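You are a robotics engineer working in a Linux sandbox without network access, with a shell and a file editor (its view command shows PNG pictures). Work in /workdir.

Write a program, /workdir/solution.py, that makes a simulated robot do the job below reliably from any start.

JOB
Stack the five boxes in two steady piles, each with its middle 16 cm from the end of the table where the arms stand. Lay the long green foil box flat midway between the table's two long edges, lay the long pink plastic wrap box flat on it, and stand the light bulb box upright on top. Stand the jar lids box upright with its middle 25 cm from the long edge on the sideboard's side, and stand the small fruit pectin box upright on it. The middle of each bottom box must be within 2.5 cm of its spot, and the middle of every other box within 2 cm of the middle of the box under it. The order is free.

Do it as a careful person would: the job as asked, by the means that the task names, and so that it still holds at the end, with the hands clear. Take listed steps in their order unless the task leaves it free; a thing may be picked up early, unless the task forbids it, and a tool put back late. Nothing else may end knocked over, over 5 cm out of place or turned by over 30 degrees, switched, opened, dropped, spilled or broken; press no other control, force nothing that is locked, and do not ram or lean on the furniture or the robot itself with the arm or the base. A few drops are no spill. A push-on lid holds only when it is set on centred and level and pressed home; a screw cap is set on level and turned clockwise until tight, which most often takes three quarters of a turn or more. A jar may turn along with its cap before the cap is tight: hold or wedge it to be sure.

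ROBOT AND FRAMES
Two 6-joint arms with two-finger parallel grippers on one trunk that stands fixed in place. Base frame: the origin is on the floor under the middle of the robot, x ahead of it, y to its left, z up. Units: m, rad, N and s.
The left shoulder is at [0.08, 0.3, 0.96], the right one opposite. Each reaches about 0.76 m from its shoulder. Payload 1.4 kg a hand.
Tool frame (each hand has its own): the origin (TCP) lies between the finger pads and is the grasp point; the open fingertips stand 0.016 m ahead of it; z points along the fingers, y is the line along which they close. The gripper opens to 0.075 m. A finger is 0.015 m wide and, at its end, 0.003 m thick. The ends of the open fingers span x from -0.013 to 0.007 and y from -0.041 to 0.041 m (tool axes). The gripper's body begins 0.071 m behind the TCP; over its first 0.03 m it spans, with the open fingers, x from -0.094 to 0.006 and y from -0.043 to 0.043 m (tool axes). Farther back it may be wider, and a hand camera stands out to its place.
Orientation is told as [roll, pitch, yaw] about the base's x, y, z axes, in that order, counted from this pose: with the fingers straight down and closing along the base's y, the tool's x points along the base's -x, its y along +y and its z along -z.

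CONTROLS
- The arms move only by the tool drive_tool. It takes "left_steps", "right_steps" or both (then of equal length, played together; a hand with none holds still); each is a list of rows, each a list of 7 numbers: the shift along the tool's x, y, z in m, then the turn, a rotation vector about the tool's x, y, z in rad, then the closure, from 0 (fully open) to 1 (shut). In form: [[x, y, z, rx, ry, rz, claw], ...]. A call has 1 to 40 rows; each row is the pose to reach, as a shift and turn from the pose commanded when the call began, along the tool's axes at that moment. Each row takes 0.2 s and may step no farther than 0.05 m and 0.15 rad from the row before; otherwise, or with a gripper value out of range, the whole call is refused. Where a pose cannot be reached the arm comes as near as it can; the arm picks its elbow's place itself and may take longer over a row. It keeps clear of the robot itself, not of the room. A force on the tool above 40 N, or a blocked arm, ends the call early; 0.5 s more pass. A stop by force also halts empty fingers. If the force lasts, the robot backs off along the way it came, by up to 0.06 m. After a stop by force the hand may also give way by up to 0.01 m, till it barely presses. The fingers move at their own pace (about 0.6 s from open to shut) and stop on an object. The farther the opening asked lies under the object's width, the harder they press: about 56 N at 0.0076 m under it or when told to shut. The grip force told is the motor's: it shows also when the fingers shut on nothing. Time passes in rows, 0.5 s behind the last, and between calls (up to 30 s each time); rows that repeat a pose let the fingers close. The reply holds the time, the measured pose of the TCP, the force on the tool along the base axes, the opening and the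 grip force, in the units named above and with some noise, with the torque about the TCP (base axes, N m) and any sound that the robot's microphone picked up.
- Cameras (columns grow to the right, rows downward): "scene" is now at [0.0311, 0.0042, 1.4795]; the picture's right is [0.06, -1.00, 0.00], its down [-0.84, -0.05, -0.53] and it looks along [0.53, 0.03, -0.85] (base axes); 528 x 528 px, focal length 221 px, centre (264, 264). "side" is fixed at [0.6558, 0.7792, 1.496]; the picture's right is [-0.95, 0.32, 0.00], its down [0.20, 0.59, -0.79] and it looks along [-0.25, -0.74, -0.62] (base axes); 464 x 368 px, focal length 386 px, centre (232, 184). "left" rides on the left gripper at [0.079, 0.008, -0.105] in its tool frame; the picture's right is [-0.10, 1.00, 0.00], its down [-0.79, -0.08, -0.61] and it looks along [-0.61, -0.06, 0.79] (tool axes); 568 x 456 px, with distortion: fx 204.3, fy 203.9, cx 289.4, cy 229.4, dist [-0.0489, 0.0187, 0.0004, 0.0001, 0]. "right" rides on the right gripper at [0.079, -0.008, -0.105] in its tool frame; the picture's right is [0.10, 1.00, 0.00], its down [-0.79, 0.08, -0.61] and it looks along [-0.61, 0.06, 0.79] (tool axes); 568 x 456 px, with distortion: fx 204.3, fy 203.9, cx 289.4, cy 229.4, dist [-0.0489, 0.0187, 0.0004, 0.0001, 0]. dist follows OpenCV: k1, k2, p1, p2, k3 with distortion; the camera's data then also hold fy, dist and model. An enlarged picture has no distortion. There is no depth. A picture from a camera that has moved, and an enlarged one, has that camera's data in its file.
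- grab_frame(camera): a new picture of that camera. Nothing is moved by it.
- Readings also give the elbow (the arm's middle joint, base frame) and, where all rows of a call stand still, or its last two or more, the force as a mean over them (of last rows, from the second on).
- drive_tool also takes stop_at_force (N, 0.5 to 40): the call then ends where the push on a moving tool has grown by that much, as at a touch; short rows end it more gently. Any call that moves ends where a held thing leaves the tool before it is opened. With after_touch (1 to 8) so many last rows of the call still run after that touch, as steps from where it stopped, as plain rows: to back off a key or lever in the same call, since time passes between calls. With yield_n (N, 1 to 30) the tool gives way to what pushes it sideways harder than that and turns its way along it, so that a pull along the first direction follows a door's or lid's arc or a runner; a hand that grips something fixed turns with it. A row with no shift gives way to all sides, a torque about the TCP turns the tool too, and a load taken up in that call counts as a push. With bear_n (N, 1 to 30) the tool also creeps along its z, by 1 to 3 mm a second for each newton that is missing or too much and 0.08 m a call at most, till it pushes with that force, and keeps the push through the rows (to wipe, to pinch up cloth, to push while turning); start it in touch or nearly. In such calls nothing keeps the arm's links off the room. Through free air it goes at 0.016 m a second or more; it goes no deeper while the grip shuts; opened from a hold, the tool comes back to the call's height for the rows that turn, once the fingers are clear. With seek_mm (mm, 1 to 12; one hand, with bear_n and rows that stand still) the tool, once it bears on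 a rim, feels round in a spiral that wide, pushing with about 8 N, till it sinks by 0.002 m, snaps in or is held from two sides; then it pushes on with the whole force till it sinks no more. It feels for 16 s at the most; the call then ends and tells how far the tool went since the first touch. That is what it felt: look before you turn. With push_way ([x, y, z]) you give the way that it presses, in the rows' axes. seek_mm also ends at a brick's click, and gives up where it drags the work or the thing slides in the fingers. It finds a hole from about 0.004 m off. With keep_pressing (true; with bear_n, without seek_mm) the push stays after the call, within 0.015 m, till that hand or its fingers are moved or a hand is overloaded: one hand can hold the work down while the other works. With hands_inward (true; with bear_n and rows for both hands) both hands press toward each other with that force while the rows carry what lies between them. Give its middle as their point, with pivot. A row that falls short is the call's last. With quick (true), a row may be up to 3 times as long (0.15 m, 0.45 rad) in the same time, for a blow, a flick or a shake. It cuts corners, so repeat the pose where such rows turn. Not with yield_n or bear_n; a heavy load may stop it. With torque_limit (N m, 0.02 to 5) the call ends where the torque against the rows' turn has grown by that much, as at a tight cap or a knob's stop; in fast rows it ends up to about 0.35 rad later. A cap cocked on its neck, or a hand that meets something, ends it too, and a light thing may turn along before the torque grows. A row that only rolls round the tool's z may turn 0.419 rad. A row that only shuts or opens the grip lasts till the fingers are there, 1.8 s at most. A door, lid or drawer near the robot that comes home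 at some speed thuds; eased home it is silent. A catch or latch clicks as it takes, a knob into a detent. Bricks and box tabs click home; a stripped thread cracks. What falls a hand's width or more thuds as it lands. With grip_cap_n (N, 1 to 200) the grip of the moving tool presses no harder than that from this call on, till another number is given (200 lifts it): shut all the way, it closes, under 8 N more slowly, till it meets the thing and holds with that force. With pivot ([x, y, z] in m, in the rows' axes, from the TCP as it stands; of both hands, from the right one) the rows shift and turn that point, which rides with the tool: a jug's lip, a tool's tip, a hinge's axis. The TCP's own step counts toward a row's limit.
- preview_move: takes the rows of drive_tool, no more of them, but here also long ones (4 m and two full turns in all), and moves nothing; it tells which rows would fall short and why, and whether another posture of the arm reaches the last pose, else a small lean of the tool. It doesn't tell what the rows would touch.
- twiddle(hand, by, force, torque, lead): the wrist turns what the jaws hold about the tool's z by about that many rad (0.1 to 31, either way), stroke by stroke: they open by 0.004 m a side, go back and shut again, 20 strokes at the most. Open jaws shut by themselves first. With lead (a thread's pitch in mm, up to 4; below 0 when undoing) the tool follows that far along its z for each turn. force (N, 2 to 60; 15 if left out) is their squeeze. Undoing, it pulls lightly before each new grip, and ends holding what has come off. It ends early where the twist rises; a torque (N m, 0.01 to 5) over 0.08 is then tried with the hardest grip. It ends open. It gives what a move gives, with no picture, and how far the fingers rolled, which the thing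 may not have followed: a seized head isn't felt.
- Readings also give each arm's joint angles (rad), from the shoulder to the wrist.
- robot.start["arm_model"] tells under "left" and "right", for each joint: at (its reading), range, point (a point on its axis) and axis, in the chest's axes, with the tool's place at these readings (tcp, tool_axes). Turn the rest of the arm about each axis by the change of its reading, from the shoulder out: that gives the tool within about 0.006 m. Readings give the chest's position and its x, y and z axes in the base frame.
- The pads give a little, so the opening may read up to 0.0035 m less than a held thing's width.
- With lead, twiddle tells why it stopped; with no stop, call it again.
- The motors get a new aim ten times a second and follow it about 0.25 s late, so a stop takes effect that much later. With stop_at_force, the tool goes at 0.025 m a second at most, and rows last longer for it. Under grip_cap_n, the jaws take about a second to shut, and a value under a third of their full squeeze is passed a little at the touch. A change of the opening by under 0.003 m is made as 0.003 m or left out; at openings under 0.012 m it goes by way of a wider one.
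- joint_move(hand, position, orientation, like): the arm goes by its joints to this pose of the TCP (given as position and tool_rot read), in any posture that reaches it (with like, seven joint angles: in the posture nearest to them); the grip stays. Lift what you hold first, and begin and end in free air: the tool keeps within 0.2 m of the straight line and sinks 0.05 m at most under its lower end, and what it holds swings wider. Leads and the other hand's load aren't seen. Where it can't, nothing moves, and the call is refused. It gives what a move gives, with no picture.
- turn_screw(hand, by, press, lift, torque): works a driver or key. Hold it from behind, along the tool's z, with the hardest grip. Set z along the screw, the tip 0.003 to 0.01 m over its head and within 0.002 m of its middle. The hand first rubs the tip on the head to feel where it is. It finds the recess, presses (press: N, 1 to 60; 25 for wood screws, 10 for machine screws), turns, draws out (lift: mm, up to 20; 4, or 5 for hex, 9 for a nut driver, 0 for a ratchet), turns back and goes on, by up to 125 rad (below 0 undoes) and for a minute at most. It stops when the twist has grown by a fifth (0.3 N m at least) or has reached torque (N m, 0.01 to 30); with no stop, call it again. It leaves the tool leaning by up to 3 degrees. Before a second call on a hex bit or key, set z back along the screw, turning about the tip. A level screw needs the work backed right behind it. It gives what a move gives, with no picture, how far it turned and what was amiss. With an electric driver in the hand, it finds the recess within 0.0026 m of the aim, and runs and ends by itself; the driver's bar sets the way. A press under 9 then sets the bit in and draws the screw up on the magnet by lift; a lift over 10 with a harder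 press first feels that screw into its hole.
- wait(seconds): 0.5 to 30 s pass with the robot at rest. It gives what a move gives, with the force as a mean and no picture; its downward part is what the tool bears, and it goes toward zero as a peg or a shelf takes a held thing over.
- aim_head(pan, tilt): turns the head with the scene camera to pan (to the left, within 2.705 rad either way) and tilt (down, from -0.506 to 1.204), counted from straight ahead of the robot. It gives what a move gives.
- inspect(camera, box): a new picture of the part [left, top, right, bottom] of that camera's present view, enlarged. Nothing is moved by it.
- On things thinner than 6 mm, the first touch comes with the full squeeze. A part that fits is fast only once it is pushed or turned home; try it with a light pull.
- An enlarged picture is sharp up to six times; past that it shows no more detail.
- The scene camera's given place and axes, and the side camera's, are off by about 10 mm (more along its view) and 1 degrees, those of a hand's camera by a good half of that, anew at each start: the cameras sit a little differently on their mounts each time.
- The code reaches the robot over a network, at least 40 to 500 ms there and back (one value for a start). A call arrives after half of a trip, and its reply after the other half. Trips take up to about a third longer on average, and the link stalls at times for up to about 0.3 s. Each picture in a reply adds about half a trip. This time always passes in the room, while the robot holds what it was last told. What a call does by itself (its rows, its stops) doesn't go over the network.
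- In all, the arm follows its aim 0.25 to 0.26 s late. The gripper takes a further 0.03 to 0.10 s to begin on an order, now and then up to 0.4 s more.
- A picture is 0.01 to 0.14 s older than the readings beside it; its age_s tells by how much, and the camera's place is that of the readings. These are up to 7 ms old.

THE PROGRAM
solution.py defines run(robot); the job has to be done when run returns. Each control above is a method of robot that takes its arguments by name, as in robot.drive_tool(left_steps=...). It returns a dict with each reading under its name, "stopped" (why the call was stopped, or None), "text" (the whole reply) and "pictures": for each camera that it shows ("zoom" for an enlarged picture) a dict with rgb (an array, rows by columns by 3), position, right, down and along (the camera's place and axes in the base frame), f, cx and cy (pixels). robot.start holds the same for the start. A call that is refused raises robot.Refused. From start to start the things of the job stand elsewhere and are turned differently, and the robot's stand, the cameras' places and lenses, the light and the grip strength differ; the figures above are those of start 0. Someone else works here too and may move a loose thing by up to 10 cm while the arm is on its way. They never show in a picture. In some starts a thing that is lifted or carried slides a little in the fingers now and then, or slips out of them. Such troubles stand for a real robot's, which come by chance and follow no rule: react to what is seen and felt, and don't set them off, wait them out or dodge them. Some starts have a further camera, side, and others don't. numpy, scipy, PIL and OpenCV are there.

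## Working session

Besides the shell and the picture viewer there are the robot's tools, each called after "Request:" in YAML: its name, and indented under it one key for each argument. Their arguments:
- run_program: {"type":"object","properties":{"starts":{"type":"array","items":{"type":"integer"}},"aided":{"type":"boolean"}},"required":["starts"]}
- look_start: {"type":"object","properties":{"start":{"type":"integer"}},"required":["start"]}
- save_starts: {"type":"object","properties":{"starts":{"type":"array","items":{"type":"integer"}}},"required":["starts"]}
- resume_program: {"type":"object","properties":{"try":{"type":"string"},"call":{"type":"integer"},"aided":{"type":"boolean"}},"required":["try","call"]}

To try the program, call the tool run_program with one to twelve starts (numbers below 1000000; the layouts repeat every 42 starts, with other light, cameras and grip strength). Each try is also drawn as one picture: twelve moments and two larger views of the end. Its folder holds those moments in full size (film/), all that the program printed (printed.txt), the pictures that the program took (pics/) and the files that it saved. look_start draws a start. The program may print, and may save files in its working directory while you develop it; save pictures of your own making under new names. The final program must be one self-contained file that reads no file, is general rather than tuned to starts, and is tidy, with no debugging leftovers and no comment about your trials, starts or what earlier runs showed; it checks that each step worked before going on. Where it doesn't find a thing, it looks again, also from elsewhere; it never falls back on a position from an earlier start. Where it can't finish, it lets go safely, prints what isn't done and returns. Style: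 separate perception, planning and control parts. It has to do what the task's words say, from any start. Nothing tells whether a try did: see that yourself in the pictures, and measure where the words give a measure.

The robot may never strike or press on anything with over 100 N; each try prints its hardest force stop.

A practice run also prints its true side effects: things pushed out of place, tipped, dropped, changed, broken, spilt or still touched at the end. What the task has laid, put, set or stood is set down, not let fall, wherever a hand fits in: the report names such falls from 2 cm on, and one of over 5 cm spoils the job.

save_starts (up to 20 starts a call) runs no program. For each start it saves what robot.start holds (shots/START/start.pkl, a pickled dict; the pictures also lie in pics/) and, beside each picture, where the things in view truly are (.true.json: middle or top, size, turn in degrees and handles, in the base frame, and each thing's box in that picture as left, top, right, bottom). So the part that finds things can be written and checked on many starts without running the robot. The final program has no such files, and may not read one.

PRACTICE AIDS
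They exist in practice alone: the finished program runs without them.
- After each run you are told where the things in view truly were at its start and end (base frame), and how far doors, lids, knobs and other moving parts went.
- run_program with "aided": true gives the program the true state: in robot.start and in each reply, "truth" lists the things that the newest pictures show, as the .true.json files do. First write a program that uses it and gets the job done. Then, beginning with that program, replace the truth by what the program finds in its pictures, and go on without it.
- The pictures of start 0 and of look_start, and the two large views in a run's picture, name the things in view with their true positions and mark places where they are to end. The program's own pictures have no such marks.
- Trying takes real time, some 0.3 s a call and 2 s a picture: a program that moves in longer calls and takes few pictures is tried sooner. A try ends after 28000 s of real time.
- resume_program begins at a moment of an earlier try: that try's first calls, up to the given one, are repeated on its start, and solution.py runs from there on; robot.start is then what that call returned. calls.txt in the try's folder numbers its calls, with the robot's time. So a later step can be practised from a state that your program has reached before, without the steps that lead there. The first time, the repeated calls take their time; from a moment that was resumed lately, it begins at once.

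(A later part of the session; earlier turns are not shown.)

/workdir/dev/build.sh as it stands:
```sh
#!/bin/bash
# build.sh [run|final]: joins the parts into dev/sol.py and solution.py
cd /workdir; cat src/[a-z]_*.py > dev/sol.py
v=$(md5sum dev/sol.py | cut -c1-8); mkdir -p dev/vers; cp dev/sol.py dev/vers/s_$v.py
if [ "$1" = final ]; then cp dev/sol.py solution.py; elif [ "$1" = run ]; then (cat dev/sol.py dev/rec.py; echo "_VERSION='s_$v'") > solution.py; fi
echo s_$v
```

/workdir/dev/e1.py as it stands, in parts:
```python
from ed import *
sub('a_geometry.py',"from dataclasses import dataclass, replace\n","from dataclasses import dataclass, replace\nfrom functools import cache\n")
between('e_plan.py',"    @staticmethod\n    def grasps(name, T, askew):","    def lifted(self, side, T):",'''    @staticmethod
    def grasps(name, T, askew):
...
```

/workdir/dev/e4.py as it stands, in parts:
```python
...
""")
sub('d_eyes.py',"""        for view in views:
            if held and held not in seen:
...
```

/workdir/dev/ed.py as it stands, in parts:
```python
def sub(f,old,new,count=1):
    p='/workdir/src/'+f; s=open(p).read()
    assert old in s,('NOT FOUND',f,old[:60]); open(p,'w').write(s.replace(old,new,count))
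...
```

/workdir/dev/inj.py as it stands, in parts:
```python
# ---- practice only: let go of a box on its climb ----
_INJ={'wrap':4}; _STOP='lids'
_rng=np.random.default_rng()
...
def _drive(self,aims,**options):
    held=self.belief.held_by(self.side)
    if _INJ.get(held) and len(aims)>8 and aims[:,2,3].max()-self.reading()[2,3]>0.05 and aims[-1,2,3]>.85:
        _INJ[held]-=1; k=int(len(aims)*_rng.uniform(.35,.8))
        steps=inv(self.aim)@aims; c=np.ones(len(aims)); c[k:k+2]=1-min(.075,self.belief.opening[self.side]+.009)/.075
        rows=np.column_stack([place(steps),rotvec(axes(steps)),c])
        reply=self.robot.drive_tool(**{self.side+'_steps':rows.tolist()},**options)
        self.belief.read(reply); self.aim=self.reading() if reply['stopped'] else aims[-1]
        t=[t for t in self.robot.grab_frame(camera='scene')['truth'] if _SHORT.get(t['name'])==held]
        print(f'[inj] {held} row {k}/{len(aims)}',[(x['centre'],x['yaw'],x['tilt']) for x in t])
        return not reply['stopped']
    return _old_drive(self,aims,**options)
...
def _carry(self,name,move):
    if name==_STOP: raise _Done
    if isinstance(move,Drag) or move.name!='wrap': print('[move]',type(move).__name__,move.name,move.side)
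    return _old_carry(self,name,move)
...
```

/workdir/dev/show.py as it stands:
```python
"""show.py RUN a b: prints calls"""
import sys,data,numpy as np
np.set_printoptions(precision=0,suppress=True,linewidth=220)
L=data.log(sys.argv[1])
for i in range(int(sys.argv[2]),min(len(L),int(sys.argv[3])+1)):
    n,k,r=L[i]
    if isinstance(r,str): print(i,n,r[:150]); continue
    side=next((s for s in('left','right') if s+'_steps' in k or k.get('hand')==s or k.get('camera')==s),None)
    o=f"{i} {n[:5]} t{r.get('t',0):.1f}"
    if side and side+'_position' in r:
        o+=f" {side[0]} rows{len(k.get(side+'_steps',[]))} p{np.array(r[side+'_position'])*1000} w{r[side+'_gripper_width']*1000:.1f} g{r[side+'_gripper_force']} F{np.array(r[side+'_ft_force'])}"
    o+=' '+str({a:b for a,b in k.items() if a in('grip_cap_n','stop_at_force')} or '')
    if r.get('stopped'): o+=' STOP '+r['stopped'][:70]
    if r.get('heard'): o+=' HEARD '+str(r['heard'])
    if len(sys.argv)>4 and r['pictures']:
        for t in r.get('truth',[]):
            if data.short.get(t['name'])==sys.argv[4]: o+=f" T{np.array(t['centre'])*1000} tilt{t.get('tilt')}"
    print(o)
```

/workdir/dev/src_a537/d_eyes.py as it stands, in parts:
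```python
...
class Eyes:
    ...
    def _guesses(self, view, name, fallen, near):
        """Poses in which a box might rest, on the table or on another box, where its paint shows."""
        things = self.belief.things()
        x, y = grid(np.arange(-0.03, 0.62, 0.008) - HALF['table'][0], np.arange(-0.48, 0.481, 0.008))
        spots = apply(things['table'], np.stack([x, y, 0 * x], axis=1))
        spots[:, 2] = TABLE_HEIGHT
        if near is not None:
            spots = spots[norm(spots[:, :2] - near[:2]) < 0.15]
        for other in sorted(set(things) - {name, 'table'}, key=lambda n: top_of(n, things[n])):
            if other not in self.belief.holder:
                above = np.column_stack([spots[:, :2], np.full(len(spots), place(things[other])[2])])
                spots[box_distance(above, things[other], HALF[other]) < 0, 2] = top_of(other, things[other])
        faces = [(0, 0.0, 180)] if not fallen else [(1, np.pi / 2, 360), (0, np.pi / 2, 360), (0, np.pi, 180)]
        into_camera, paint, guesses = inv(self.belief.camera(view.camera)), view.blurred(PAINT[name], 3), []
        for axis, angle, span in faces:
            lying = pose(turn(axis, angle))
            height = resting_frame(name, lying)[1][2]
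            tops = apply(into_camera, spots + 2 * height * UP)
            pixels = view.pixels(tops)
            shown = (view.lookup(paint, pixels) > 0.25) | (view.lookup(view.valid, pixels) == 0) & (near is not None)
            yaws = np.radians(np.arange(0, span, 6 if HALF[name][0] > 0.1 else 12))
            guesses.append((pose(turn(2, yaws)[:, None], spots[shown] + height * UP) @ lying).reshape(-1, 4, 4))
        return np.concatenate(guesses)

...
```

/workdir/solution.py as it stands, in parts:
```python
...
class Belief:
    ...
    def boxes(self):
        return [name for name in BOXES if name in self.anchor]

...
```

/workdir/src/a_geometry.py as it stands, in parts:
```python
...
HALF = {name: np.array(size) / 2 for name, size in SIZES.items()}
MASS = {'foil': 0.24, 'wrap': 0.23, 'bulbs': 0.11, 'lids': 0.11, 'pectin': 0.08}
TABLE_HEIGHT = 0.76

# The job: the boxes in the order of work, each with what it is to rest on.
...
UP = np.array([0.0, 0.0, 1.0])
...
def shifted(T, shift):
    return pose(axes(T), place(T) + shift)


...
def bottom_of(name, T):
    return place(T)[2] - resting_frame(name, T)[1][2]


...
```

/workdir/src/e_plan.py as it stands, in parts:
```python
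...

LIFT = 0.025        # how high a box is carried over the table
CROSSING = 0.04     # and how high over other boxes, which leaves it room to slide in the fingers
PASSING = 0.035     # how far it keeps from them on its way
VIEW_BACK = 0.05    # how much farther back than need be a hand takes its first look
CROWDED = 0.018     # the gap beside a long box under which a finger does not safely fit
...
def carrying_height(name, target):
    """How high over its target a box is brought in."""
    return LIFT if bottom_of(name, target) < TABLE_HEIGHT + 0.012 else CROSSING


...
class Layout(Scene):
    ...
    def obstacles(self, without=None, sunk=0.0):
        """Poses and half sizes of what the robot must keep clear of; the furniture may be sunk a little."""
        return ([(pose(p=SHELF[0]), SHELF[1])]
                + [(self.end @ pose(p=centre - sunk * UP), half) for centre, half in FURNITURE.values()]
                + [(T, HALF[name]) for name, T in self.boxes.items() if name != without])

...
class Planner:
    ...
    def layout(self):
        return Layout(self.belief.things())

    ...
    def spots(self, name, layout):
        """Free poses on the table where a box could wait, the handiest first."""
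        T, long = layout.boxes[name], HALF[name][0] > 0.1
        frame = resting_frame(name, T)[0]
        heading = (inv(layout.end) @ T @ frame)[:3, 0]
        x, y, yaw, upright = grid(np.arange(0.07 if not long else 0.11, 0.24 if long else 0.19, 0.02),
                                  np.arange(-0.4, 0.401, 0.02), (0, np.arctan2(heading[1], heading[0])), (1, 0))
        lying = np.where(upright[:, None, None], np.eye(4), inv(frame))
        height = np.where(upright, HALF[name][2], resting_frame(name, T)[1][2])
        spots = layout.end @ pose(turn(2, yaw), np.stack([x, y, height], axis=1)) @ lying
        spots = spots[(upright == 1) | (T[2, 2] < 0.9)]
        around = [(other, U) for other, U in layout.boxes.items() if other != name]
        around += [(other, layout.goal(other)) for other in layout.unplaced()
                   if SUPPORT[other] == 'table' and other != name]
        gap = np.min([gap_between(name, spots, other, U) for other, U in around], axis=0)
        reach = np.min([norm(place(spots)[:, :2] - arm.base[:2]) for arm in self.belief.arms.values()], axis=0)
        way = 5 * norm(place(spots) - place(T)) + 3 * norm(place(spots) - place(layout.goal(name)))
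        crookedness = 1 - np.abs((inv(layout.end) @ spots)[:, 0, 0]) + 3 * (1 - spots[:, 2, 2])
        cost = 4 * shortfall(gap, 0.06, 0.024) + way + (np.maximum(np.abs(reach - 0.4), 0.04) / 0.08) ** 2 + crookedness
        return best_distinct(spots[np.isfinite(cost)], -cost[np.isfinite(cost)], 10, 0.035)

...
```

```bash
cd /workdir/dev && grep -n "0\.1\b" ../src/*.py | grep -E "HALF|half" ; cat > /tmp/e.py <<'E'
from ed import sub
sub('a_geometry.py',"""TABLE_HEIGHT = 0.76
""","""LONG = ('foil', 'wrap')
TABLE_HEIGHT = 0.76
""")
sub('d_eyes.py',"6 if HALF[name][0] > 0.1 else 12","6 if name in LONG else 12")
sub('e_plan.py',"T, long = layout.boxes[name], HALF[name][0] > 0.1","T, long = layout.boxes[name], name in LONG")
sub('e_plan.py',"""LIFT = 0.025        # how high a box is carried over the table
CROSSING = 0.04     # and how high over other boxes, which leaves it room to slide in the fingers
PASSING = 0.035     # how far it keeps from them on its way
""","""LIFT = 0.025        # how high a box is carried over the table, and one long box over the other
CROSSING = 0.04     # how high a tall one, which the fingers hold deeper, is carried over other boxes
PASSING = 0.035     # how far a box keeps from the others on its way
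""")
sub('e_plan.py',"return LIFT if bottom_of(name, target) < TABLE_HEIGHT + 0.012 else CROSSING","return LIFT if name in LONG or bottom_of(name, target) < TABLE_HEIGHT + 0.012 else CROSSING")
sub('e_plan.py','''        """Poses and half sizes of what the robot must keep clear of; the furniture may be sunk a little."""
''','''        """Poses and half sizes of what the robot must keep clear of.

        What the box that is left out passes low over may be sunk a little.
        """
        low = LONG if without in LONG else ()
''')
sub('e_plan.py',"+ [(T, HALF[name]) for name, T in self.boxes.items() if name != without])","+ [(shifted(T, -sunk * (name in low) * UP), HALF[name])\n                   for name, T in self.boxes.items() if name != without])")
E
PYTHONPATH=. python3 /tmp/e.py && ./build.sh run && cat inj.py >> ../solution.py && sed -i 's/max()-self.reading()\[2,3\]>0.05 and aims\[-1,2,3\]>.85/max()-self.reading()[2,3]>0.04 and aims[-1,2,3]>.84/' inj.py ../solution.py && export OMP_NUM_THREADS=1 OPENBLAS_NUM_THREADS=1 && python3 mock.py 0 11 18 25
```

```text
../src/d_eyes.py:134:            yaws = np.radians(np.arange(0, span, 6 if HALF[name][0] > 0.1 else 12))
../src/e_plan.py:80:    long = half[0] > 0.1
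../src/e_plan.py:347:        T, long = layout.boxes[name], HALF[name][0] > 0.1
s_aede76f5
0 Both piles stand.
    fR2 wL1 pR0 lR1 pR1 bL3 sim 333s calls 125 cpu 9s {} h [30, 75, 25, 129, 140]
11 Both piles stand.
    fL1 wL1 lR2 pR1 bL2 sim 290s calls 108 cpu 8s {} h [32, 75, 135, 130, 140]
18 Both piles stand.
    wL0 fL0 wL0 lR1 pR1 bL2 sim 320s calls 123 cpu 8s {} h [26, 74, 26, 130, 139]
25 Both piles stand.
    fR2 wL3 lR1 pR1 bL3 sim 291s calls 108 cpu 7s {} h [30, 74, 25, 129, 139]
```

Request:
run_program:
  starts: [0,11,18,25,32,40,5,13]
  aided: true

```text
start 0: the program ran to its end; ended at 293 s after 171 calls; force stops 0; side effects: none; picture: runs/034_start0/film.png
truly, at the start (base frame, m): box of aluminum foil middle [0.558, -0.115, 0.787], turned 90.0 degrees; dining table top [1.25, 0.1, 0.76], turned 90.0 degrees; box of plastic wrap middle [0.628, 0.208, 0.785], turned 90.0 degrees; box of light bulbs middle [0.514, 0.392, 0.817], turned 90.0 degrees; box of jar lids middle [0.483, -0.262, 0.805], turned 90.0 degrees; box of fruit pectin middle [0.554, -0.229, 0.81], turned 180.0 degrees
truly, at the end (base frame, m): box of aluminum foil middle [0.561, 0.102, 0.785], turned 90.0 degrees; box of plastic wrap middle [0.561, 0.103, 0.835], turned 90.0 degrees; box of light bulbs middle [0.514, 0.392, 0.817], turned 90.0 degrees; box of jar lids middle [0.483, -0.262, 0.805], turned 90.0 degrees; box of fruit pectin middle [0.554, -0.229, 0.81], turned 180.0 degrees
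[move] Move foil right
[inj] wrap row 6/13 [([0.598, 0.172, 0.785], 89.0, 0)]
Planning anew: the wrap box slipped out of the fingers.
[move] Drag wrap left
[inj] wrap row 9/13 [([0.564, 0.104, 0.838], 90.0, 1)]
[dev] real 302s cpu 46s sim 293s calls 171 pics 78
[stopped]

start 11: the program ran to its end; ended at 216 s after 127 calls; force stops 0; side effects: none; picture: runs/034_start11/film.png
truly, at the start (base frame, m): box of aluminum foil middle [0.626, 0.086, 0.785], turned 90.0 degrees; box of plastic wrap middle [0.648, 0.247, 0.785], turned 90.0 degrees; box of light bulbs middle [0.41, 0.481, 0.817], turned 90.0 degrees; box of jar lids middle [0.463, -0.267, 0.805], turned 90.0 degrees; box of fruit pectin middle [0.459, -0.152, 0.81], turned 180.0 degrees
truly, at the end (base frame, m): box of aluminum foil middle [0.512, 0.151, 0.785], turned 90.0 degrees; box of plastic wrap middle [0.513, 0.15, 0.835], turned 90.0 degrees; box of light bulbs middle [0.41, 0.481, 0.817], turned 90.0 degrees; box of jar lids middle [0.463, -0.267, 0.805], turned 90.0 degrees; box of fruit pectin middle [0.459, -0.152, 0.81], turned 180.0 degrees
[move] Move foil left
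Planning anew: the wrap box has been moved.
[inj] wrap row 6/10 [([0.528, 0.155, 0.835], 90.0, 0)]
[dev] real 217s cpu 36s sim 215s calls 127 pics 62
[stopped]

start 18: the program ran to its end; ended at 309 s after 173 calls; force stops 0; side effects: none; picture: runs/034_start18/film.png
truly, at the start (base frame, m): box of aluminum foil middle [0.485, 0.017, 0.787], turned 92.0 degrees; dining table top [1.15, 0.15, 0.76], turned 90.0 degrees; box of plastic wrap middle [0.53, 0.199, 0.785], turned 90.0 degrees; box of light bulbs middle [0.4, 0.454, 0.817], turned 90.0 degrees; box of jar lids middle [0.454, -0.173, 0.805], turned 90.0 degrees; box of fruit pectin middle [0.366, -0.191, 0.81], turned 180.0 degrees; woven placemat middle [0.769, -0.15, 0.762], its own corners [[0.984, -0.308, 0.763], [0.987, -0.007, 0.763], [0.564, 0.001, 0.762], [0.561, -0.299, 0.763]], 100% lying open; woven placemat middle [0.769, 0.45, 0.762], its own corners [[0.984, 0.292, 0.762], [0.987, 0.592, 0.762], [0.564, 0.601, 0.762], [0.561, 0.301, 0.764]], 100% lying open
truly, at the end (base frame, m): box of aluminum foil middle [0.461, 0.149, 0.785], turned 90.0 degrees; box of plastic wrap middle [0.461, 0.15, 0.835], turned 90.0 degrees; box of light bulbs middle [0.4, 0.454, 0.817], turned 90.0 degrees; box of jar lids middle [0.454, -0.173, 0.805], turned 90.0 degrees; box of fruit pectin middle [0.366, -0.191, 0.81], turned 180.0 degrees
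[move] Move foil left
[inj] wrap row 3/9 [([0.477, 0.219, 0.785], 90.0, 0)]
Planning anew: the wrap box slipped out of the fingers.
[inj] wrap row 5/9 [([0.463, 0.152, 0.839], 90.0, 0)]
[dev] real 330s cpu 55s sim 308s calls 173 pics 83
[stopped]

start 25: the program ran to its end; ended at 537 s after 325 calls; force stops 0; side effects: none; picture: runs/034_start25/film.png
truly, at the start (base frame, m): box of aluminum foil middle [0.545, -0.105, 0.787], turned 92.0 degrees; box of plastic wrap middle [0.69, 0.13, 0.785], turned 90.0 degrees; box of light bulbs middle [0.473, 0.387, 0.817], turned 90.0 degrees; box of jar lids middle [0.484, -0.359, 0.805], turned 90.0 degrees; box of fruit pectin middle [0.442, -0.256, 0.81], turned 180.0 degrees
truly, at the end (base frame, m): box of aluminum foil middle [0.558, 0.048, 0.785], turned 91.0 degrees; box of plastic wrap middle [0.56, 0.047, 0.835], turned 91.0 degrees; box of light bulbs middle [0.473, 0.387, 0.817], turned 90.0 degrees; box of jar lids middle [0.484, -0.359, 0.805], turned 90.0 degrees; box of fruit pectin middle [0.442, -0.256, 0.81], turned 180.0 degrees
[move] Move foil right
Planning anew: the foil box has slid too far in the fingers.
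[move] Move foil right
Planning anew: the wrap box is not where it was.
[inj] wrap row 4/11 [([0.618, 0.112, 0.785], 90.0, 0)]
Planning anew: the wrap box slipped out of the fingers.
[move] Drag wrap left
[inj] wrap row 8/13 [([0.589, 0.1, 0.785], 90.0, 0)]
Planning anew: the wrap box slipped out of the fingers.
[move] Drag wrap left
[inj] wrap row 4/11 [([0.586, 0.132, 0.785], 93.0, 0)]
Planning anew: the wrap box slipped out of the fingers.
[inj] wrap row 7/11 [([0.572, 0.059, 0.835], 95.0, 0)]
Planning anew: the wrap box slipped out of the fingers.
[dev] real 540s cpu 80s sim 536s calls 325 pics 147
[stopped]

start 32: the program ran to its end; ended at 269 s after 169 calls; force stops 0; side effects: none; picture: runs/034_start32/film.png
truly, at the start (base frame, m): box of aluminum foil middle [0.526, 0.073, 0.785], turned 90.0 degrees; box of plastic wrap middle [0.56, 0.2, 0.785], turned 90.0 degrees; box of light bulbs middle [0.553, 0.472, 0.817], turned 90.0 degrees; box of jar lids middle [0.418, -0.259, 0.805], turned 90.0 degrees; box of fruit pectin middle [0.388, -0.049, 0.81], turned -180.0 degrees
truly, at the end (base frame, m): box of aluminum foil middle [0.513, 0.151, 0.785], turned 90.0 degrees; box of plastic wrap middle [0.515, 0.15, 0.835], turned 90.0 degrees; box of light bulbs middle [0.553, 0.472, 0.817], turned 90.0 degrees; box of jar lids middle [0.418, -0.259, 0.805], turned 90.0 degrees; box of fruit pectin middle [0.388, -0.049, 0.81], turned -180.0 degrees
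[move] Move foil left
Planning anew: the foil box has been moved.
[move] Move foil left
[inj] wrap row 4/9 [([0.515, 0.152, 0.855], 90.0, 1)]
[dev] real 303s cpu 49s sim 268s calls 169 pics 82
[stopped]

start 40: the program ran to its end; ended at 221 s after 117 calls; force stops 0; side effects: none; picture: runs/034_start40/film.png
truly, at the start (base frame, m): box of aluminum foil middle [0.526, -0.02, 0.785], turned 90.0 degrees; box of plastic wrap middle [0.592, 0.182, 0.785], turned 90.0 degrees; box of light bulbs middle [0.547, 0.475, 0.817], turned 90.0 degrees; box of jar lids middle [0.578, -0.198, 0.805], turned 90.0 degrees; box of fruit pectin middle [0.416, -0.303, 0.81], turned 180.0 degrees; woven placemat middle [0.819, -0.2, 0.762], its own corners [[1.034, -0.358, 0.763], [1.037, -0.057, 0.763], [0.614, -0.049, 0.762], [0.611, -0.349, 0.763]], 100% lying open
truly, at the end (base frame, m): box of aluminum foil middle [0.509, 0.099, 0.785], turned 90.0 degrees; box of plastic wrap middle [0.508, 0.099, 0.835], turned 90.0 degrees; box of light bulbs middle [0.547, 0.475, 0.817], turned 90.0 degrees; box of jar lids middle [0.578, -0.198, 0.805], turned 90.0 degrees; box of fruit pectin middle [0.416, -0.303, 0.81], turned 180.0 degrees
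[move] Move foil left
[inj] wrap row 7/11 [([0.511, 0.101, 0.838], 90.0, 0)]
[dev] real 231s cpu 41s sim 220s calls 117 pics 58
[stopped]

start 5: the program ran to its end; ended at 518 s after 260 calls; force stops 0; side effects: none; picture: runs/034_start5/film.png
truly, at the start (base frame, m): box of aluminum foil middle [0.563, -0.099, 0.787], turned 91.0 degrees; box of plastic wrap middle [0.582, 0.137, 0.785], turned 90.0 degrees; box of light bulbs middle [0.509, 0.346, 0.817], turned 90.0 degrees; box of jar lids middle [0.618, -0.355, 0.805], turned 90.0 degrees; box of fruit pectin middle [0.467, -0.298, 0.81], turned 180.0 degrees
truly, at the end (base frame, m): box of aluminum foil middle [0.559, 0.05, 0.785], turned 90.0 degrees; box of plastic wrap middle [0.559, 0.052, 0.835], turned 90.0 degrees; box of light bulbs middle [0.509, 0.346, 0.817], turned 90.0 degrees; box of jar lids middle [0.618, -0.355, 0.805], turned 90.0 degrees; box of fruit pectin middle [0.467, -0.298, 0.81], turned 180.0 degrees
[move] Move foil right
[inj] wrap row 4/10 [([0.579, 0.125, 0.785], 91.0, 0)]
Planning anew: the wrap box slipped out of the fingers.
[inj] wrap row 7/10 [([0.568, 0.104, 0.785], -88.0, 90)]
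Planning anew: the wrap box slipped out of the fingers.
[move] Drag wrap left
[inj] wrap row 6/10 [([0.564, 0.125, 0.785], -89.0, 180)]
Planning anew: the wrap box slipped out of the fingers.
[inj] wrap row 6/9 [([0.563, 0.108, 0.785], -45.0, 90)]
Planning anew: the wrap box slipped out of the fingers.
[move] Drag wrap left
[dev] real 458s cpu 62s sim 517s calls 260 pics 115
[stopped]

start 13: the program ran to its end; ended at 370 s after 228 calls; force stops 0; side effects: none; picture: runs/034_start13/film.png
truly, at the start (base frame, m): box of aluminum foil middle [0.527, 0.049, 0.785], turned 90.0 degrees; box of plastic wrap middle [0.57, 0.119, 0.785], turned 90.0 degrees; box of light bulbs middle [0.447, 0.399, 0.817], turned 90.0 degrees; box of jar lids middle [0.515, -0.258, 0.805], turned 90.0 degrees; box of fruit pectin middle [0.349, -0.167, 0.81], turned 180.0 degrees; woven placemat middle [0.769, -0.25, 0.762], its own corners [[0.984, -0.408, 0.763], [0.987, -0.107, 0.763], [0.564, -0.099, 0.762], [0.561, -0.399, 0.763]], 100% lying open; woven placemat middle [0.769, 0.35, 0.762], its own corners [[0.984, 0.192, 0.762], [0.987, 0.492, 0.762], [0.564, 0.501, 0.762], [0.561, 0.201, 0.764]], 100% lying open
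truly, at the end (base frame, m): box of aluminum foil middle [0.461, 0.051, 0.785], turned 90.0 degrees; box of plastic wrap middle [0.461, 0.051, 0.835], turned 90.0 degrees; box of light bulbs middle [0.447, 0.399, 0.817], turned 90.0 degrees; box of jar lids middle [0.515, -0.258, 0.805], turned 90.0 degrees; box of fruit pectin middle [0.349, -0.167, 0.81], turned 180.0 degrees
[inj] wrap row 6/10 [([0.567, 0.118, 0.788], 90.0, 1)]
Planning anew: the wrap box has slid too far in the fingers.
Planning anew: there is no room for the fingers at the wrap box.
[move] Drag wrap left
[move] Move foil left
[inj] wrap row 5/10 [([0.481, 0.104, 0.785], 90.0, 0)]
Planning anew: the wrap box slipped out of the fingers.
[move] Drag wrap left
[inj] wrap row 7/10 [([0.469, 0.054, 0.835], 91.0, 0)]
[dev] real 367s cpu 57s sim 370s calls 228 pics 102
[stopped]
```

```bash
cd /workdir/dev && sed -i "s/_INJ={'wrap':4}; _STOP='lids'/_INJ={'pectin':1,'bulbs':1}; _STOP=None/; s/_rng.uniform(.35,.8)/_rng.uniform(.2,.85)/; s/if isinstance(move,Drag) or move.name!='wrap':/if isinstance(move,Drag):/" inj.py && ./build.sh run && cat inj.py >> ../solution.py && grep -n "_INJ" ../solution.py
```

```text
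s_aede76f5
2258:_INJ={'pectin':1,'bulbs':1}; _STOP=None
2263:    if _INJ.get(held) and len(aims)>8 and aims[:,2,3].max()-self.reading()[2,3]>0.04 and aims[-1,2,3]>.84:
2264:        _INJ[held]-=1; k=int(len(aims)*_rng.uniform(.2,.85))
```

Request:
run_program:
  starts: [1,4,8,12,16,20,24,28,33,37]
  aided: true

```text
start 1: the program ran to its end; ended at 741 s after 448 calls; force stops 0; side effects: fruit pectin was dropped, not set down; picture: runs/035_start1/film.png
truly, at the start (base frame, m): box of aluminum foil middle [0.495, -0.021, 0.785], turned 91.0 degrees; box of plastic wrap middle [0.507, 0.175, 0.785], turned 90.0 degrees; box of light bulbs middle [0.489, 0.409, 0.817], turned 90.0 degrees; box of jar lids middle [0.559, -0.187, 0.805], turned 90.0 degrees; box of fruit pectin middle [0.439, -0.218, 0.81], turned 180.0 degrees
truly, at the end (base frame, m): box of aluminum foil middle [0.511, 0.099, 0.785], turned 90.0 degrees; box of plastic wrap middle [0.511, 0.099, 0.835], turned 89.0 degrees; box of light bulbs middle [0.509, 0.099, 0.917], turned 0.0 degrees; box of jar lids middle [0.511, -0.13, 0.805], turned 0.0 degrees; box of fruit pectin middle [0.512, -0.13, 0.9], turned -179.0 degrees
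[inj] pectin row 8/12 [([0.516, -0.17, 0.81], -180.0, 0)]
Planning anew: the pectin box slipped out of the fingers.
Planning anew: the fingers did not get round the pectin box.
Planning anew: the fingers did not get round the pectin box.
Planning anew: the fingers did not get round the pectin box.
Planning anew: the fingers did not get round the pectin box.
Planning anew: the fingers did not get round the pectin box.
[inj] bulbs row 6/16 [([0.532, 0.206, 0.817], 12.0, 0)]
Planning anew: the bulbs box slipped out of the fingers.
Both piles stand.
[dev] real 770s cpu 123s sim 740s calls 448 pics 212

start 4: the program ran to its end; ended at 496 s after 294 calls; force stops 0; side effects: none; picture: runs/035_start4/film.png
truly, at the start (base frame, m): box of aluminum foil middle [0.672, 0.08, 0.785], turned 90.0 degrees; dining table top [1.25, 0.15, 0.76], turned 90.0 degrees; box of plastic wrap middle [0.668, 0.216, 0.785], turned 90.0 degrees; box of light bulbs middle [0.525, 0.524, 0.817], turned 90.0 degrees; box of jar lids middle [0.555, -0.2, 0.805], turned 90.0 degrees; box of fruit pectin middle [0.445, -0.205, 0.81], turned 180.0 degrees
truly, at the end (base frame, m): box of aluminum foil middle [0.566, 0.148, 0.785], turned 90.0 degrees; dining table top [1.25, 0.15, 0.76], turned 90.0 degrees; box of plastic wrap middle [0.566, 0.149, 0.835], turned 90.0 degrees; box of light bulbs middle [0.566, 0.148, 0.917], turned 0.0 degrees; box of jar lids middle [0.559, -0.081, 0.805], turned 0.0 degrees; box of fruit pectin middle [0.558, -0.081, 0.9], turned 180.0 degrees
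[inj] pectin row 6/13 [([0.536, -0.149, 0.81], 180.0, 0)]
Planning anew: the pectin box slipped out of the fingers.
[inj] bulbs row 11/14 [([0.566, 0.161, 0.922], 0.0, 12)]
Both piles stand.
[dev] real 556s cpu 80s sim 495s calls 294 pics 135

start 8: the program ran to its end; ended at 712 s after 366 calls; force stops 0; side effects: fruit pectin was dropped, not set down; picture: runs/035_start8/film.png
truly, at the start (base frame, m): box of aluminum foil middle [0.583, -0.104, 0.788], turned 90.0 degrees; box of plastic wrap middle [0.609, 0.14, 0.785], turned 90.0 degrees; box of light bulbs middle [0.429, 0.422, 0.817], turned 90.0 degrees; box of jar lids middle [0.45, -0.248, 0.805], turned 90.0 degrees; box of fruit pectin middle [0.38, -0.174, 0.81], turned 180.0 degrees
truly, at the end (base frame, m): box of aluminum foil middle [0.511, 0.098, 0.785], turned 90.0 degrees; box of plastic wrap middle [0.512, 0.098, 0.835], turned 90.0 degrees; box of light bulbs middle [0.511, 0.097, 0.917], turned 0.0 degrees; box of jar lids middle [0.516, -0.118, 0.805], turned 167.0 degrees; box of fruit pectin middle [0.515, -0.119, 0.9], turned 167.0 degrees
[inj] pectin row 8/12 [([0.513, -0.168, 0.81], 180.0, 0)]
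Planning anew: the pectin box slipped out of the fingers.
[inj] bulbs row 11/15 [([0.517, 0.113, 0.924], 1.0, 17)]
Planning anew: the bulbs box is not where it was.
Both piles stand.
[dev] real 742s cpu 130s sim 710s calls 366 pics 173

start 12: the program ran to its end; ended at 416 s after 250 calls; force stops 0; side effects: light bulbs tipped; picture: runs/035_start12/film.png
truly, at the start (base frame, m): box of aluminum foil middle [0.559, 0.062, 0.785], turned 90.0 degrees; box of plastic wrap middle [0.411, 0.212, 0.785], turned 90.0 degrees; box of light bulbs middle [0.468, 0.371, 0.817], turned 90.0 degrees; box of jar lids middle [0.525, -0.263, 0.805], turned 90.0 degrees; box of fruit pectin middle [0.367, -0.263, 0.81], turned 180.0 degrees; woven placemat middle [0.769, -0.2, 0.762], its own corners [[0.984, -0.358, 0.763], [0.987, -0.057, 0.763], [0.564, -0.049, 0.762], [0.561, -0.349, 0.763]], 100% lying open; woven placemat middle [0.769, 0.4, 0.762], its own corners [[0.984, 0.242, 0.762], [0.987, 0.542, 0.762], [0.564, 0.551, 0.762], [0.561, 0.251, 0.764]], 100% lying open
truly, at the end (base frame, m): box of aluminum foil middle [0.463, 0.097, 0.785], turned 90.0 degrees; box of plastic wrap middle [0.462, 0.095, 0.835], turned 90.0 degrees; box of light bulbs middle [0.478, 0.208, 0.791], turned 3.0 degrees; box of jar lids middle [0.459, -0.13, 0.805], turned 0.0 degrees; box of fruit pectin middle [0.457, -0.13, 0.9], turned -179.0 degrees
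[inj] pectin row 4/13 [([0.443, -0.202, 0.81], 179.0, 0)]
Planning anew: the pectin box slipped out of the fingers.
[inj] bulbs row 12/16 [([0.467, 0.112, 0.924], 3.0, 16)]
Planning anew: the bulbs box is not where it was.
Not in place: bulbs.
[dev] real 483s cpu 83s sim 405s calls 250 pics 120

start 16: the program ran to its end; ended at 513 s after 318 calls; force stops 0; side effects: none; picture: runs/035_start16/film.png
truly, at the start (base frame, m): box of aluminum foil middle [0.522, -0.009, 0.785], turned 90.0 degrees; box of plastic wrap middle [0.467, 0.087, 0.785], turned 90.0 degrees; box of light bulbs middle [0.422, 0.453, 0.817], turned 90.0 degrees; box of jar lids middle [0.564, -0.283, 0.805], turned 90.0 degrees; box of fruit pectin middle [0.417, -0.288, 0.81], turned 180.0 degrees
truly, at the end (base frame, m): box of aluminum foil middle [0.511, 0.1, 0.785], turned 90.0 degrees; box of plastic wrap middle [0.512, 0.099, 0.835], turned 90.0 degrees; box of light bulbs middle [0.51, 0.099, 0.917], turned 0.0 degrees; box of jar lids middle [0.509, -0.129, 0.805], turned -180.0 degrees; box of fruit pectin middle [0.508, -0.13, 0.9], turned -180.0 degrees
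[inj] pectin row 6/14 [([0.472, -0.196, 0.81], -180.0, 0)]
Planning anew: the pectin box slipped out of the fingers.
[inj] bulbs row 11/17 [([0.512, 0.166, 0.817], 4.0, 0)]
Planning anew: the bulbs box slipped out of the fingers.
Both piles stand.
[dev] real 564s cpu 87s sim 512s calls 318 pics 148

start 20: the program ran to its end; ended at 537 s after 275 calls; force stops 0; side effects: fruit pectin was dropped, not set down; picture: runs/035_start20/film.png
truly, at the start (base frame, m): box of aluminum foil middle [0.586, 0.001, 0.785], turned 90.0 degrees; box of plastic wrap middle [0.589, 0.124, 0.785], turned 90.0 degrees; box of light bulbs middle [0.491, 0.474, 0.817], turned 90.0 degrees; box of jar lids middle [0.558, -0.273, 0.805], turned 90.0 degrees; box of fruit pectin middle [0.385, -0.266, 0.81], turned 180.0 degrees
truly, at the end (base frame, m): box of aluminum foil middle [0.511, 0.099, 0.785], turned 90.0 degrees; box of plastic wrap middle [0.512, 0.098, 0.835], turned 90.0 degrees; box of light bulbs middle [0.511, 0.097, 0.917], turned 0.0 degrees; box of jar lids middle [0.511, -0.128, 0.805], turned 0.0 degrees; box of fruit pectin middle [0.502, -0.16, 0.81], turned 180.0 degrees
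[inj] pectin row 7/11 [([0.502, -0.16, 0.81], 180.0, 0)]
Planning anew: the pectin box is not where it was.
[inj] bulbs row 8/15 [([0.512, 0.18, 0.817], 0.0, 0)]
Planning anew: the bulbs box slipped out of the fingers.
Not in place: pectin.
[dev] real 630s cpu 159s sim 535s calls 275 pics 133

start 24: the program ran to its end; ended at 1021 s after 532 calls; force stops 0; side effects: none; picture: runs/035_start24/film.png
truly, at the start (base frame, m): box of aluminum foil middle [0.633, -0.084, 0.788], turned 88.0 degrees; dining table top [1.25, 0.1, 0.76], turned 90.0 degrees; box of plastic wrap middle [0.517, 0.151, 0.785], turned 90.0 degrees; box of light bulbs middle [0.62, 0.419, 0.817], turned 90.0 degrees; box of jar lids middle [0.593, -0.274, 0.805], turned 90.0 degrees; box of fruit pectin middle [0.455, -0.213, 0.81], turned 180.0 degrees
truly, at the end (base frame, m): box of aluminum foil middle [0.559, 0.102, 0.785], turned 90.0 degrees; box of plastic wrap middle [0.56, 0.102, 0.835], turned 90.0 degrees; box of light bulbs middle [0.558, 0.101, 0.917], turned 0.0 degrees; box of jar lids middle [0.561, -0.128, 0.805], turned 0.0 degrees; box of fruit pectin middle [0.511, -0.221, 0.81], turned 180.0 degrees
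[inj] pectin row 9/14 [([0.549, -0.165, 0.81], 173.0, 0)]
Planning anew: the pectin box is not where it was.
Planning anew: the fingers did not get round the pectin box.
Planning anew: the fingers did not get round the pectin box.
Planning anew: the fingers did not get round the pectin box.
Planning anew: the fingers did not get round the pectin box.
Planning anew: the fingers did not get round the pectin box.
Planning anew: the fingers did not get round the pectin box.
[inj] bulbs row 3/14 [([0.53, 0.196, 0.817], -1.0, 0)]
Planning anew: the bulbs box slipped out of the fingers.
Not in place: pectin.
[dev] real 958s cpu 141s sim 1019s calls 532 pics 240

start 28: the program ran to its end; ended at 473 s after 280 calls; force stops 0; side effects: none; picture: runs/035_start28/film.png
truly, at the start (base frame, m): box of aluminum foil middle [0.475, 0.011, 0.785], turned 90.0 degrees; box of plastic wrap middle [0.46, 0.184, 0.785], turned 90.0 degrees; box of light bulbs middle [0.389, 0.325, 0.817], turned 90.0 degrees; box of jar lids middle [0.504, -0.282, 0.805], turned 90.0 degrees; box of fruit pectin middle [0.371, -0.234, 0.81], turned 180.0 degrees; woven placemat middle [0.769, -0.2, 0.762], its own corners [[0.984, -0.358, 0.763], [0.987, -0.057, 0.763], [0.564, -0.049, 0.762], [0.561, -0.349, 0.763]], 100% lying open
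truly, at the end (base frame, m): box of aluminum foil middle [0.459, 0.1, 0.785], turned 90.0 degrees; box of plastic wrap middle [0.458, 0.1, 0.835], turned 90.0 degrees; box of light bulbs middle [0.457, 0.099, 0.917], turned 0.0 degrees; box of jar lids middle [0.461, -0.129, 0.805], turned 180.0 degrees; box of fruit pectin middle [0.459, -0.129, 0.9], turned -180.0 degrees
Planning anew: the foil box has been moved.
[inj] pectin row 2/13 [([0.448, -0.203, 0.81], 180.0, 0)]
Planning anew: the pectin box slipped out of the fingers.
[inj] bulbs row 8/15 [([0.454, 0.183, 0.817], 5.0, 0)]
Planning anew: the bulbs box slipped out of the fingers.
Both piles stand.
[dev] real 509s cpu 82s sim 473s calls 280 pics 133

start 33: the program ran to its end; ended at 670 s after 381 calls; force stops 0; side effects: none; picture: runs/035_start33/film.png
truly, at the start (base frame, m): box of aluminum foil middle [0.447, -0.092, 0.787], turned 91.0 degrees; box of plastic wrap middle [0.442, 0.043, 0.785], turned 90.0 degrees; box of light bulbs middle [0.495, 0.428, 0.817], turned 90.0 degrees; box of jar lids middle [0.376, -0.242, 0.805], turned 90.0 degrees; box of fruit pectin middle [0.336, -0.347, 0.81], turned -180.0 degrees
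truly, at the end (base frame, m): box of aluminum foil middle [0.46, 0.052, 0.785], turned 90.0 degrees; box of plastic wrap middle [0.461, 0.053, 0.835], turned 90.0 degrees; box of light bulbs middle [0.46, 0.052, 0.917], turned 0.0 degrees; box of jar lids middle [0.462, -0.178, 0.805], turned 0.0 degrees; box of fruit pectin middle [0.464, -0.176, 0.9], turned -180.0 degrees
Planning anew: the wrap box slipped out of the fingers.
[move] Drag wrap left
[inj] pectin row 4/13 [([0.434, -0.247, 0.81], -179.0, 0)]
Planning anew: the pectin box slipped out of the fingers.
Planning anew: the pectin box has slid too far in the fingers.
[inj] bulbs row 5/15 [([0.481, 0.146, 0.817], 2.0, 0)]
Planning anew: the bulbs box slipped out of the fingers.
Both piles stand.
[dev] real 678s cpu 108s sim 669s calls 381 pics 177

start 37: the program ran to its end; ended at 538 s after 290 calls; force stops 0; side effects: none; picture: runs/035_start37/film.png
truly, at the start (base frame, m): box of aluminum foil middle [0.476, -0.076, 0.786], turned 91.0 degrees; box of plastic wrap middle [0.556, 0.138, 0.785], turned 90.0 degrees; box of light bulbs middle [0.444, 0.299, 0.817], turned 90.0 degrees; box of jar lids middle [0.42, -0.262, 0.805], turned 90.0 degrees; box of fruit pectin middle [0.395, -0.178, 0.81], turned 180.0 degrees; woven placemat middle [0.819, -0.25, 0.762], its own corners [[1.034, -0.408, 0.763], [1.037, -0.108, 0.763], [0.614, -0.099, 0.761], [0.611, -0.399, 0.763]], 100% lying open; woven placemat middle [0.819, 0.35, 0.762], its own corners [[1.034, 0.192, 0.762], [1.037, 0.492, 0.762], [0.614, 0.501, 0.762], [0.611, 0.201, 0.764]], 100% lying open
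truly, at the end (base frame, m): box of aluminum foil middle [0.51, 0.05, 0.785], turned 90.0 degrees; box of plastic wrap middle [0.511, 0.05, 0.835], turned 90.0 degrees; box of light bulbs middle [0.509, 0.049, 0.917], turned 0.0 degrees; box of jar lids middle [0.511, -0.178, 0.805], turned -180.0 degrees; box of fruit pectin middle [0.512, -0.177, 0.9], turned -180.0 degrees
[inj] pectin row 5/15 [([0.4, -0.175, 0.81], -179.0, 0)]
Planning anew: the pectin box slipped out of the fingers.
[inj] bulbs row 12/16 [([0.511, 0.068, 0.924], -180.0, 19)]
Planning anew: the bulbs box is not where it was.
Both piles stand.
[dev] real 564s cpu 86s sim 537s calls 290 pics 136
```

```bash
cd /workdir/dev && export OMP_NUM_THREADS=1 OPENBLAS_NUM_THREADS=1 && for s in 24 1; do echo "#### $s"; python3 show.py 035_start$s 150 540 pectin | cut -c1-150 | awk '/drive/&&/g1[0-9]\./{if(!g) print; g=1; next} /drive/{g=0} /HEARD|STOP/{print;next} /tilt/{k=$4$5$6$7; if(k!=p) print; p=k}' | head -48; done
```

```text
#### 24
150 inspe t0.0  T[ 455. -213.  810.] tilt0
166 drive t334.3 r rows3 p[ 592. -272.  810.] w35.1 g18.9 F[-4. -0.  1.] {'grip_cap_n': 22}
201 drive t401.0 r rows3 p[ 459. -212.  822.] w27.3 g15.1 F[-2. -0.  0.] {'grip_cap_n': 18}
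203 grab_ t0.0  T[ 456. -212.  833.] tilt0
206 grab_ t0.0  T[ 507. -203.  837.] tilt1
208 drive t413.6 r rows14 p[ 565. -125.  958.] w21.3 g0.0 F[-13.  -5.  -5.]  HEARD thud
209 grab_ t0.0  T[ 549. -165.  810.] tilt0
363 drive t723.7 r rows3 p[ 562. -169.  842.] w27.3 g14.8 F[-3. -0.  1.] {'grip_cap_n': 18}
365 grab_ t0.0  T[ 549. -166.  831.] tilt0
366 inspe t0.0  T[ 549. -166.  832.] tilt0
368 grab_ t0.0  T[ 508. -221.  832.] tilt1
372 grab_ t0.0  T[ 510. -221.  820.] tilt0
376 grab_ t0.0  T[ 511. -221.  810.] tilt0
441 drive t859.2 l rows3 p[620. 422. 869.] w64.6 g11.6 F[-2. -1.  0.] {'grip_cap_n': 12}
507 drive t978.6 l rows3 p[536. 194. 845.] w60.7 g12.0 F[-3.  0.  0.] {'grip_cap_n': 12}
#### 1
150 inspe t0.0  T[ 439. -218.  810.] tilt0
163 drive t282.6 r rows3 p[ 442. -214.  823.] w27.4 g17.4 F[1. 2. 2.] {'grip_cap_n': 18}
165 grab_ t0.0  T[ 439. -217.  833.] tilt0
168 grab_ t0.0  T[ 517. -201.  840.] tilt0
170 drive t293.5 r rows12 p[ 515. -125.  959.] w15.2 g0.0 F[-0. -1.  1.]  HEARD thud
171 grab_ t0.0  T[ 516. -170.  810.] tilt0
292 drive t509.0 r rows3 p[ 515. -166.  840.] w27.4 g17.3 F[6. 2. 3.] {'grip_cap_n': 18}
294 grab_ t0.0  T[ 515. -170.  832.] tilt0
297 grab_ t0.0  T[ 479. -219.  830.] tilt1
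300 grab_ t0.0  T[ 481. -220.  821.] tilt0
304 grab_ t0.0  T[ 483. -221.  810.] tilt0
326 drive t558.8 r rows3 p[ 546. -116.  815.] w34.2 g19.5 F[2. 1. 2.] {'grip_cap_n': 22}
340 drive t573.5 r rows2 p[ 514. -123.  815.] w34.2 g19.8 F[-4. -2. -2.] 
360 drive t608.0 r rows3 p[ 500. -217.  826.] w27.4 g17.7 F[-4. -1.  0.] {'grip_cap_n': 18}
362 grab_ t0.0  T[ 482. -220.  831.] tilt0
365 grab_ t0.0  T[ 514. -132.  945.] tilt0
368 grab_ t0.0  T[ 511. -131.  911.] tilt1
372 grab_ t0.0  T[ 512. -131.  899.] tilt0
373 inspe t0.0  T[ 512. -130.  899.] tilt0
376 grab_ t0.0  T[ 512. -130.  900.] tilt0
393 drive t655.6 l rows3 p[486. 411. 836.] w61.2 g10.0 F[ 1. -0.  1.] {'grip_cap_n': 7}
395 drive t659.0 l rows8 p[485. 411. 857.] w61.2 g10.2 F[-1. -0. -4.] 
422 drive t705.9 l rows3 p[535. 205. 841.] w60.8 g12.2 F[-3. -1.  1.] {'grip_cap_n': 12}
```

```bash
cd /workdir; ls src dev; wc -l src/*.py; cat dev/build.sh
```

```text
dev:
build.sh
ch1.py
ch2.py
ch3.py
cl.py
cm.py
data.py
dbg1.py
dbg2.py
e1.py
e2.py
e3.py
e4.py
e5.py
ed.py
exp.py
f1.py
final_a5378c4e.py
fits.py
fr.py
fr2.py
fr3.py
fr4.py
g1.py
g2.py
g3.py
gl
gl1.py
gl2.py
gl3.py
gl4.py
gl5.py
gl6.py
gl7.py
gl8.py
grips.py
h1.py
h2.py
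h3.py
h4.py
inj.py
kin.py
mats.py
mini.py
mk.py
mock.py
mont.py
moved.py
mt.py
o1
o2
p1.py
pics.py
r22.py
r22b.py
rawpics.py
reach.py
rec.py
replay.py
res.py
rq.py
rq2.py
show.py
slides.py
sol.py
src_070a
src_a537
sv.py
t1.py
t2.py
t3.py
t3b.py
t4.py
t5.py
t6.py
tb.py
trk.py
unused.py
vers
w1.py
w2.py
w3.py
w4.py
x.sh

src:
a_geometry.py
b_outline.py
c_belief.py
d_eyes.py
e_plan.py
f_control.py
   375 src/a_geometry.py
   327 src/b_outline.py
   187 src/c_belief.py
   323 src/d_eyes.py
   527 src/e_plan.py
   490 src/f_control.py
  2229 total
#!/bin/bash
# build.sh [run|final]: joins the parts into dev/sol.py and solution.py
cd /workdir; cat src/[a-z]_*.py > dev/sol.py
v=$(md5sum dev/sol.py | cut -c1-8); mkdir -p dev/vers; cp dev/sol.py dev/vers/s_$v.py
if [ "$1" = final ]; then cp dev/sol.py solution.py; elif [ "$1" = run ]; then (cat dev/sol.py dev/rec.py; echo "_VERSION='s_$v'") > solution.py; fi
echo s_$v
```

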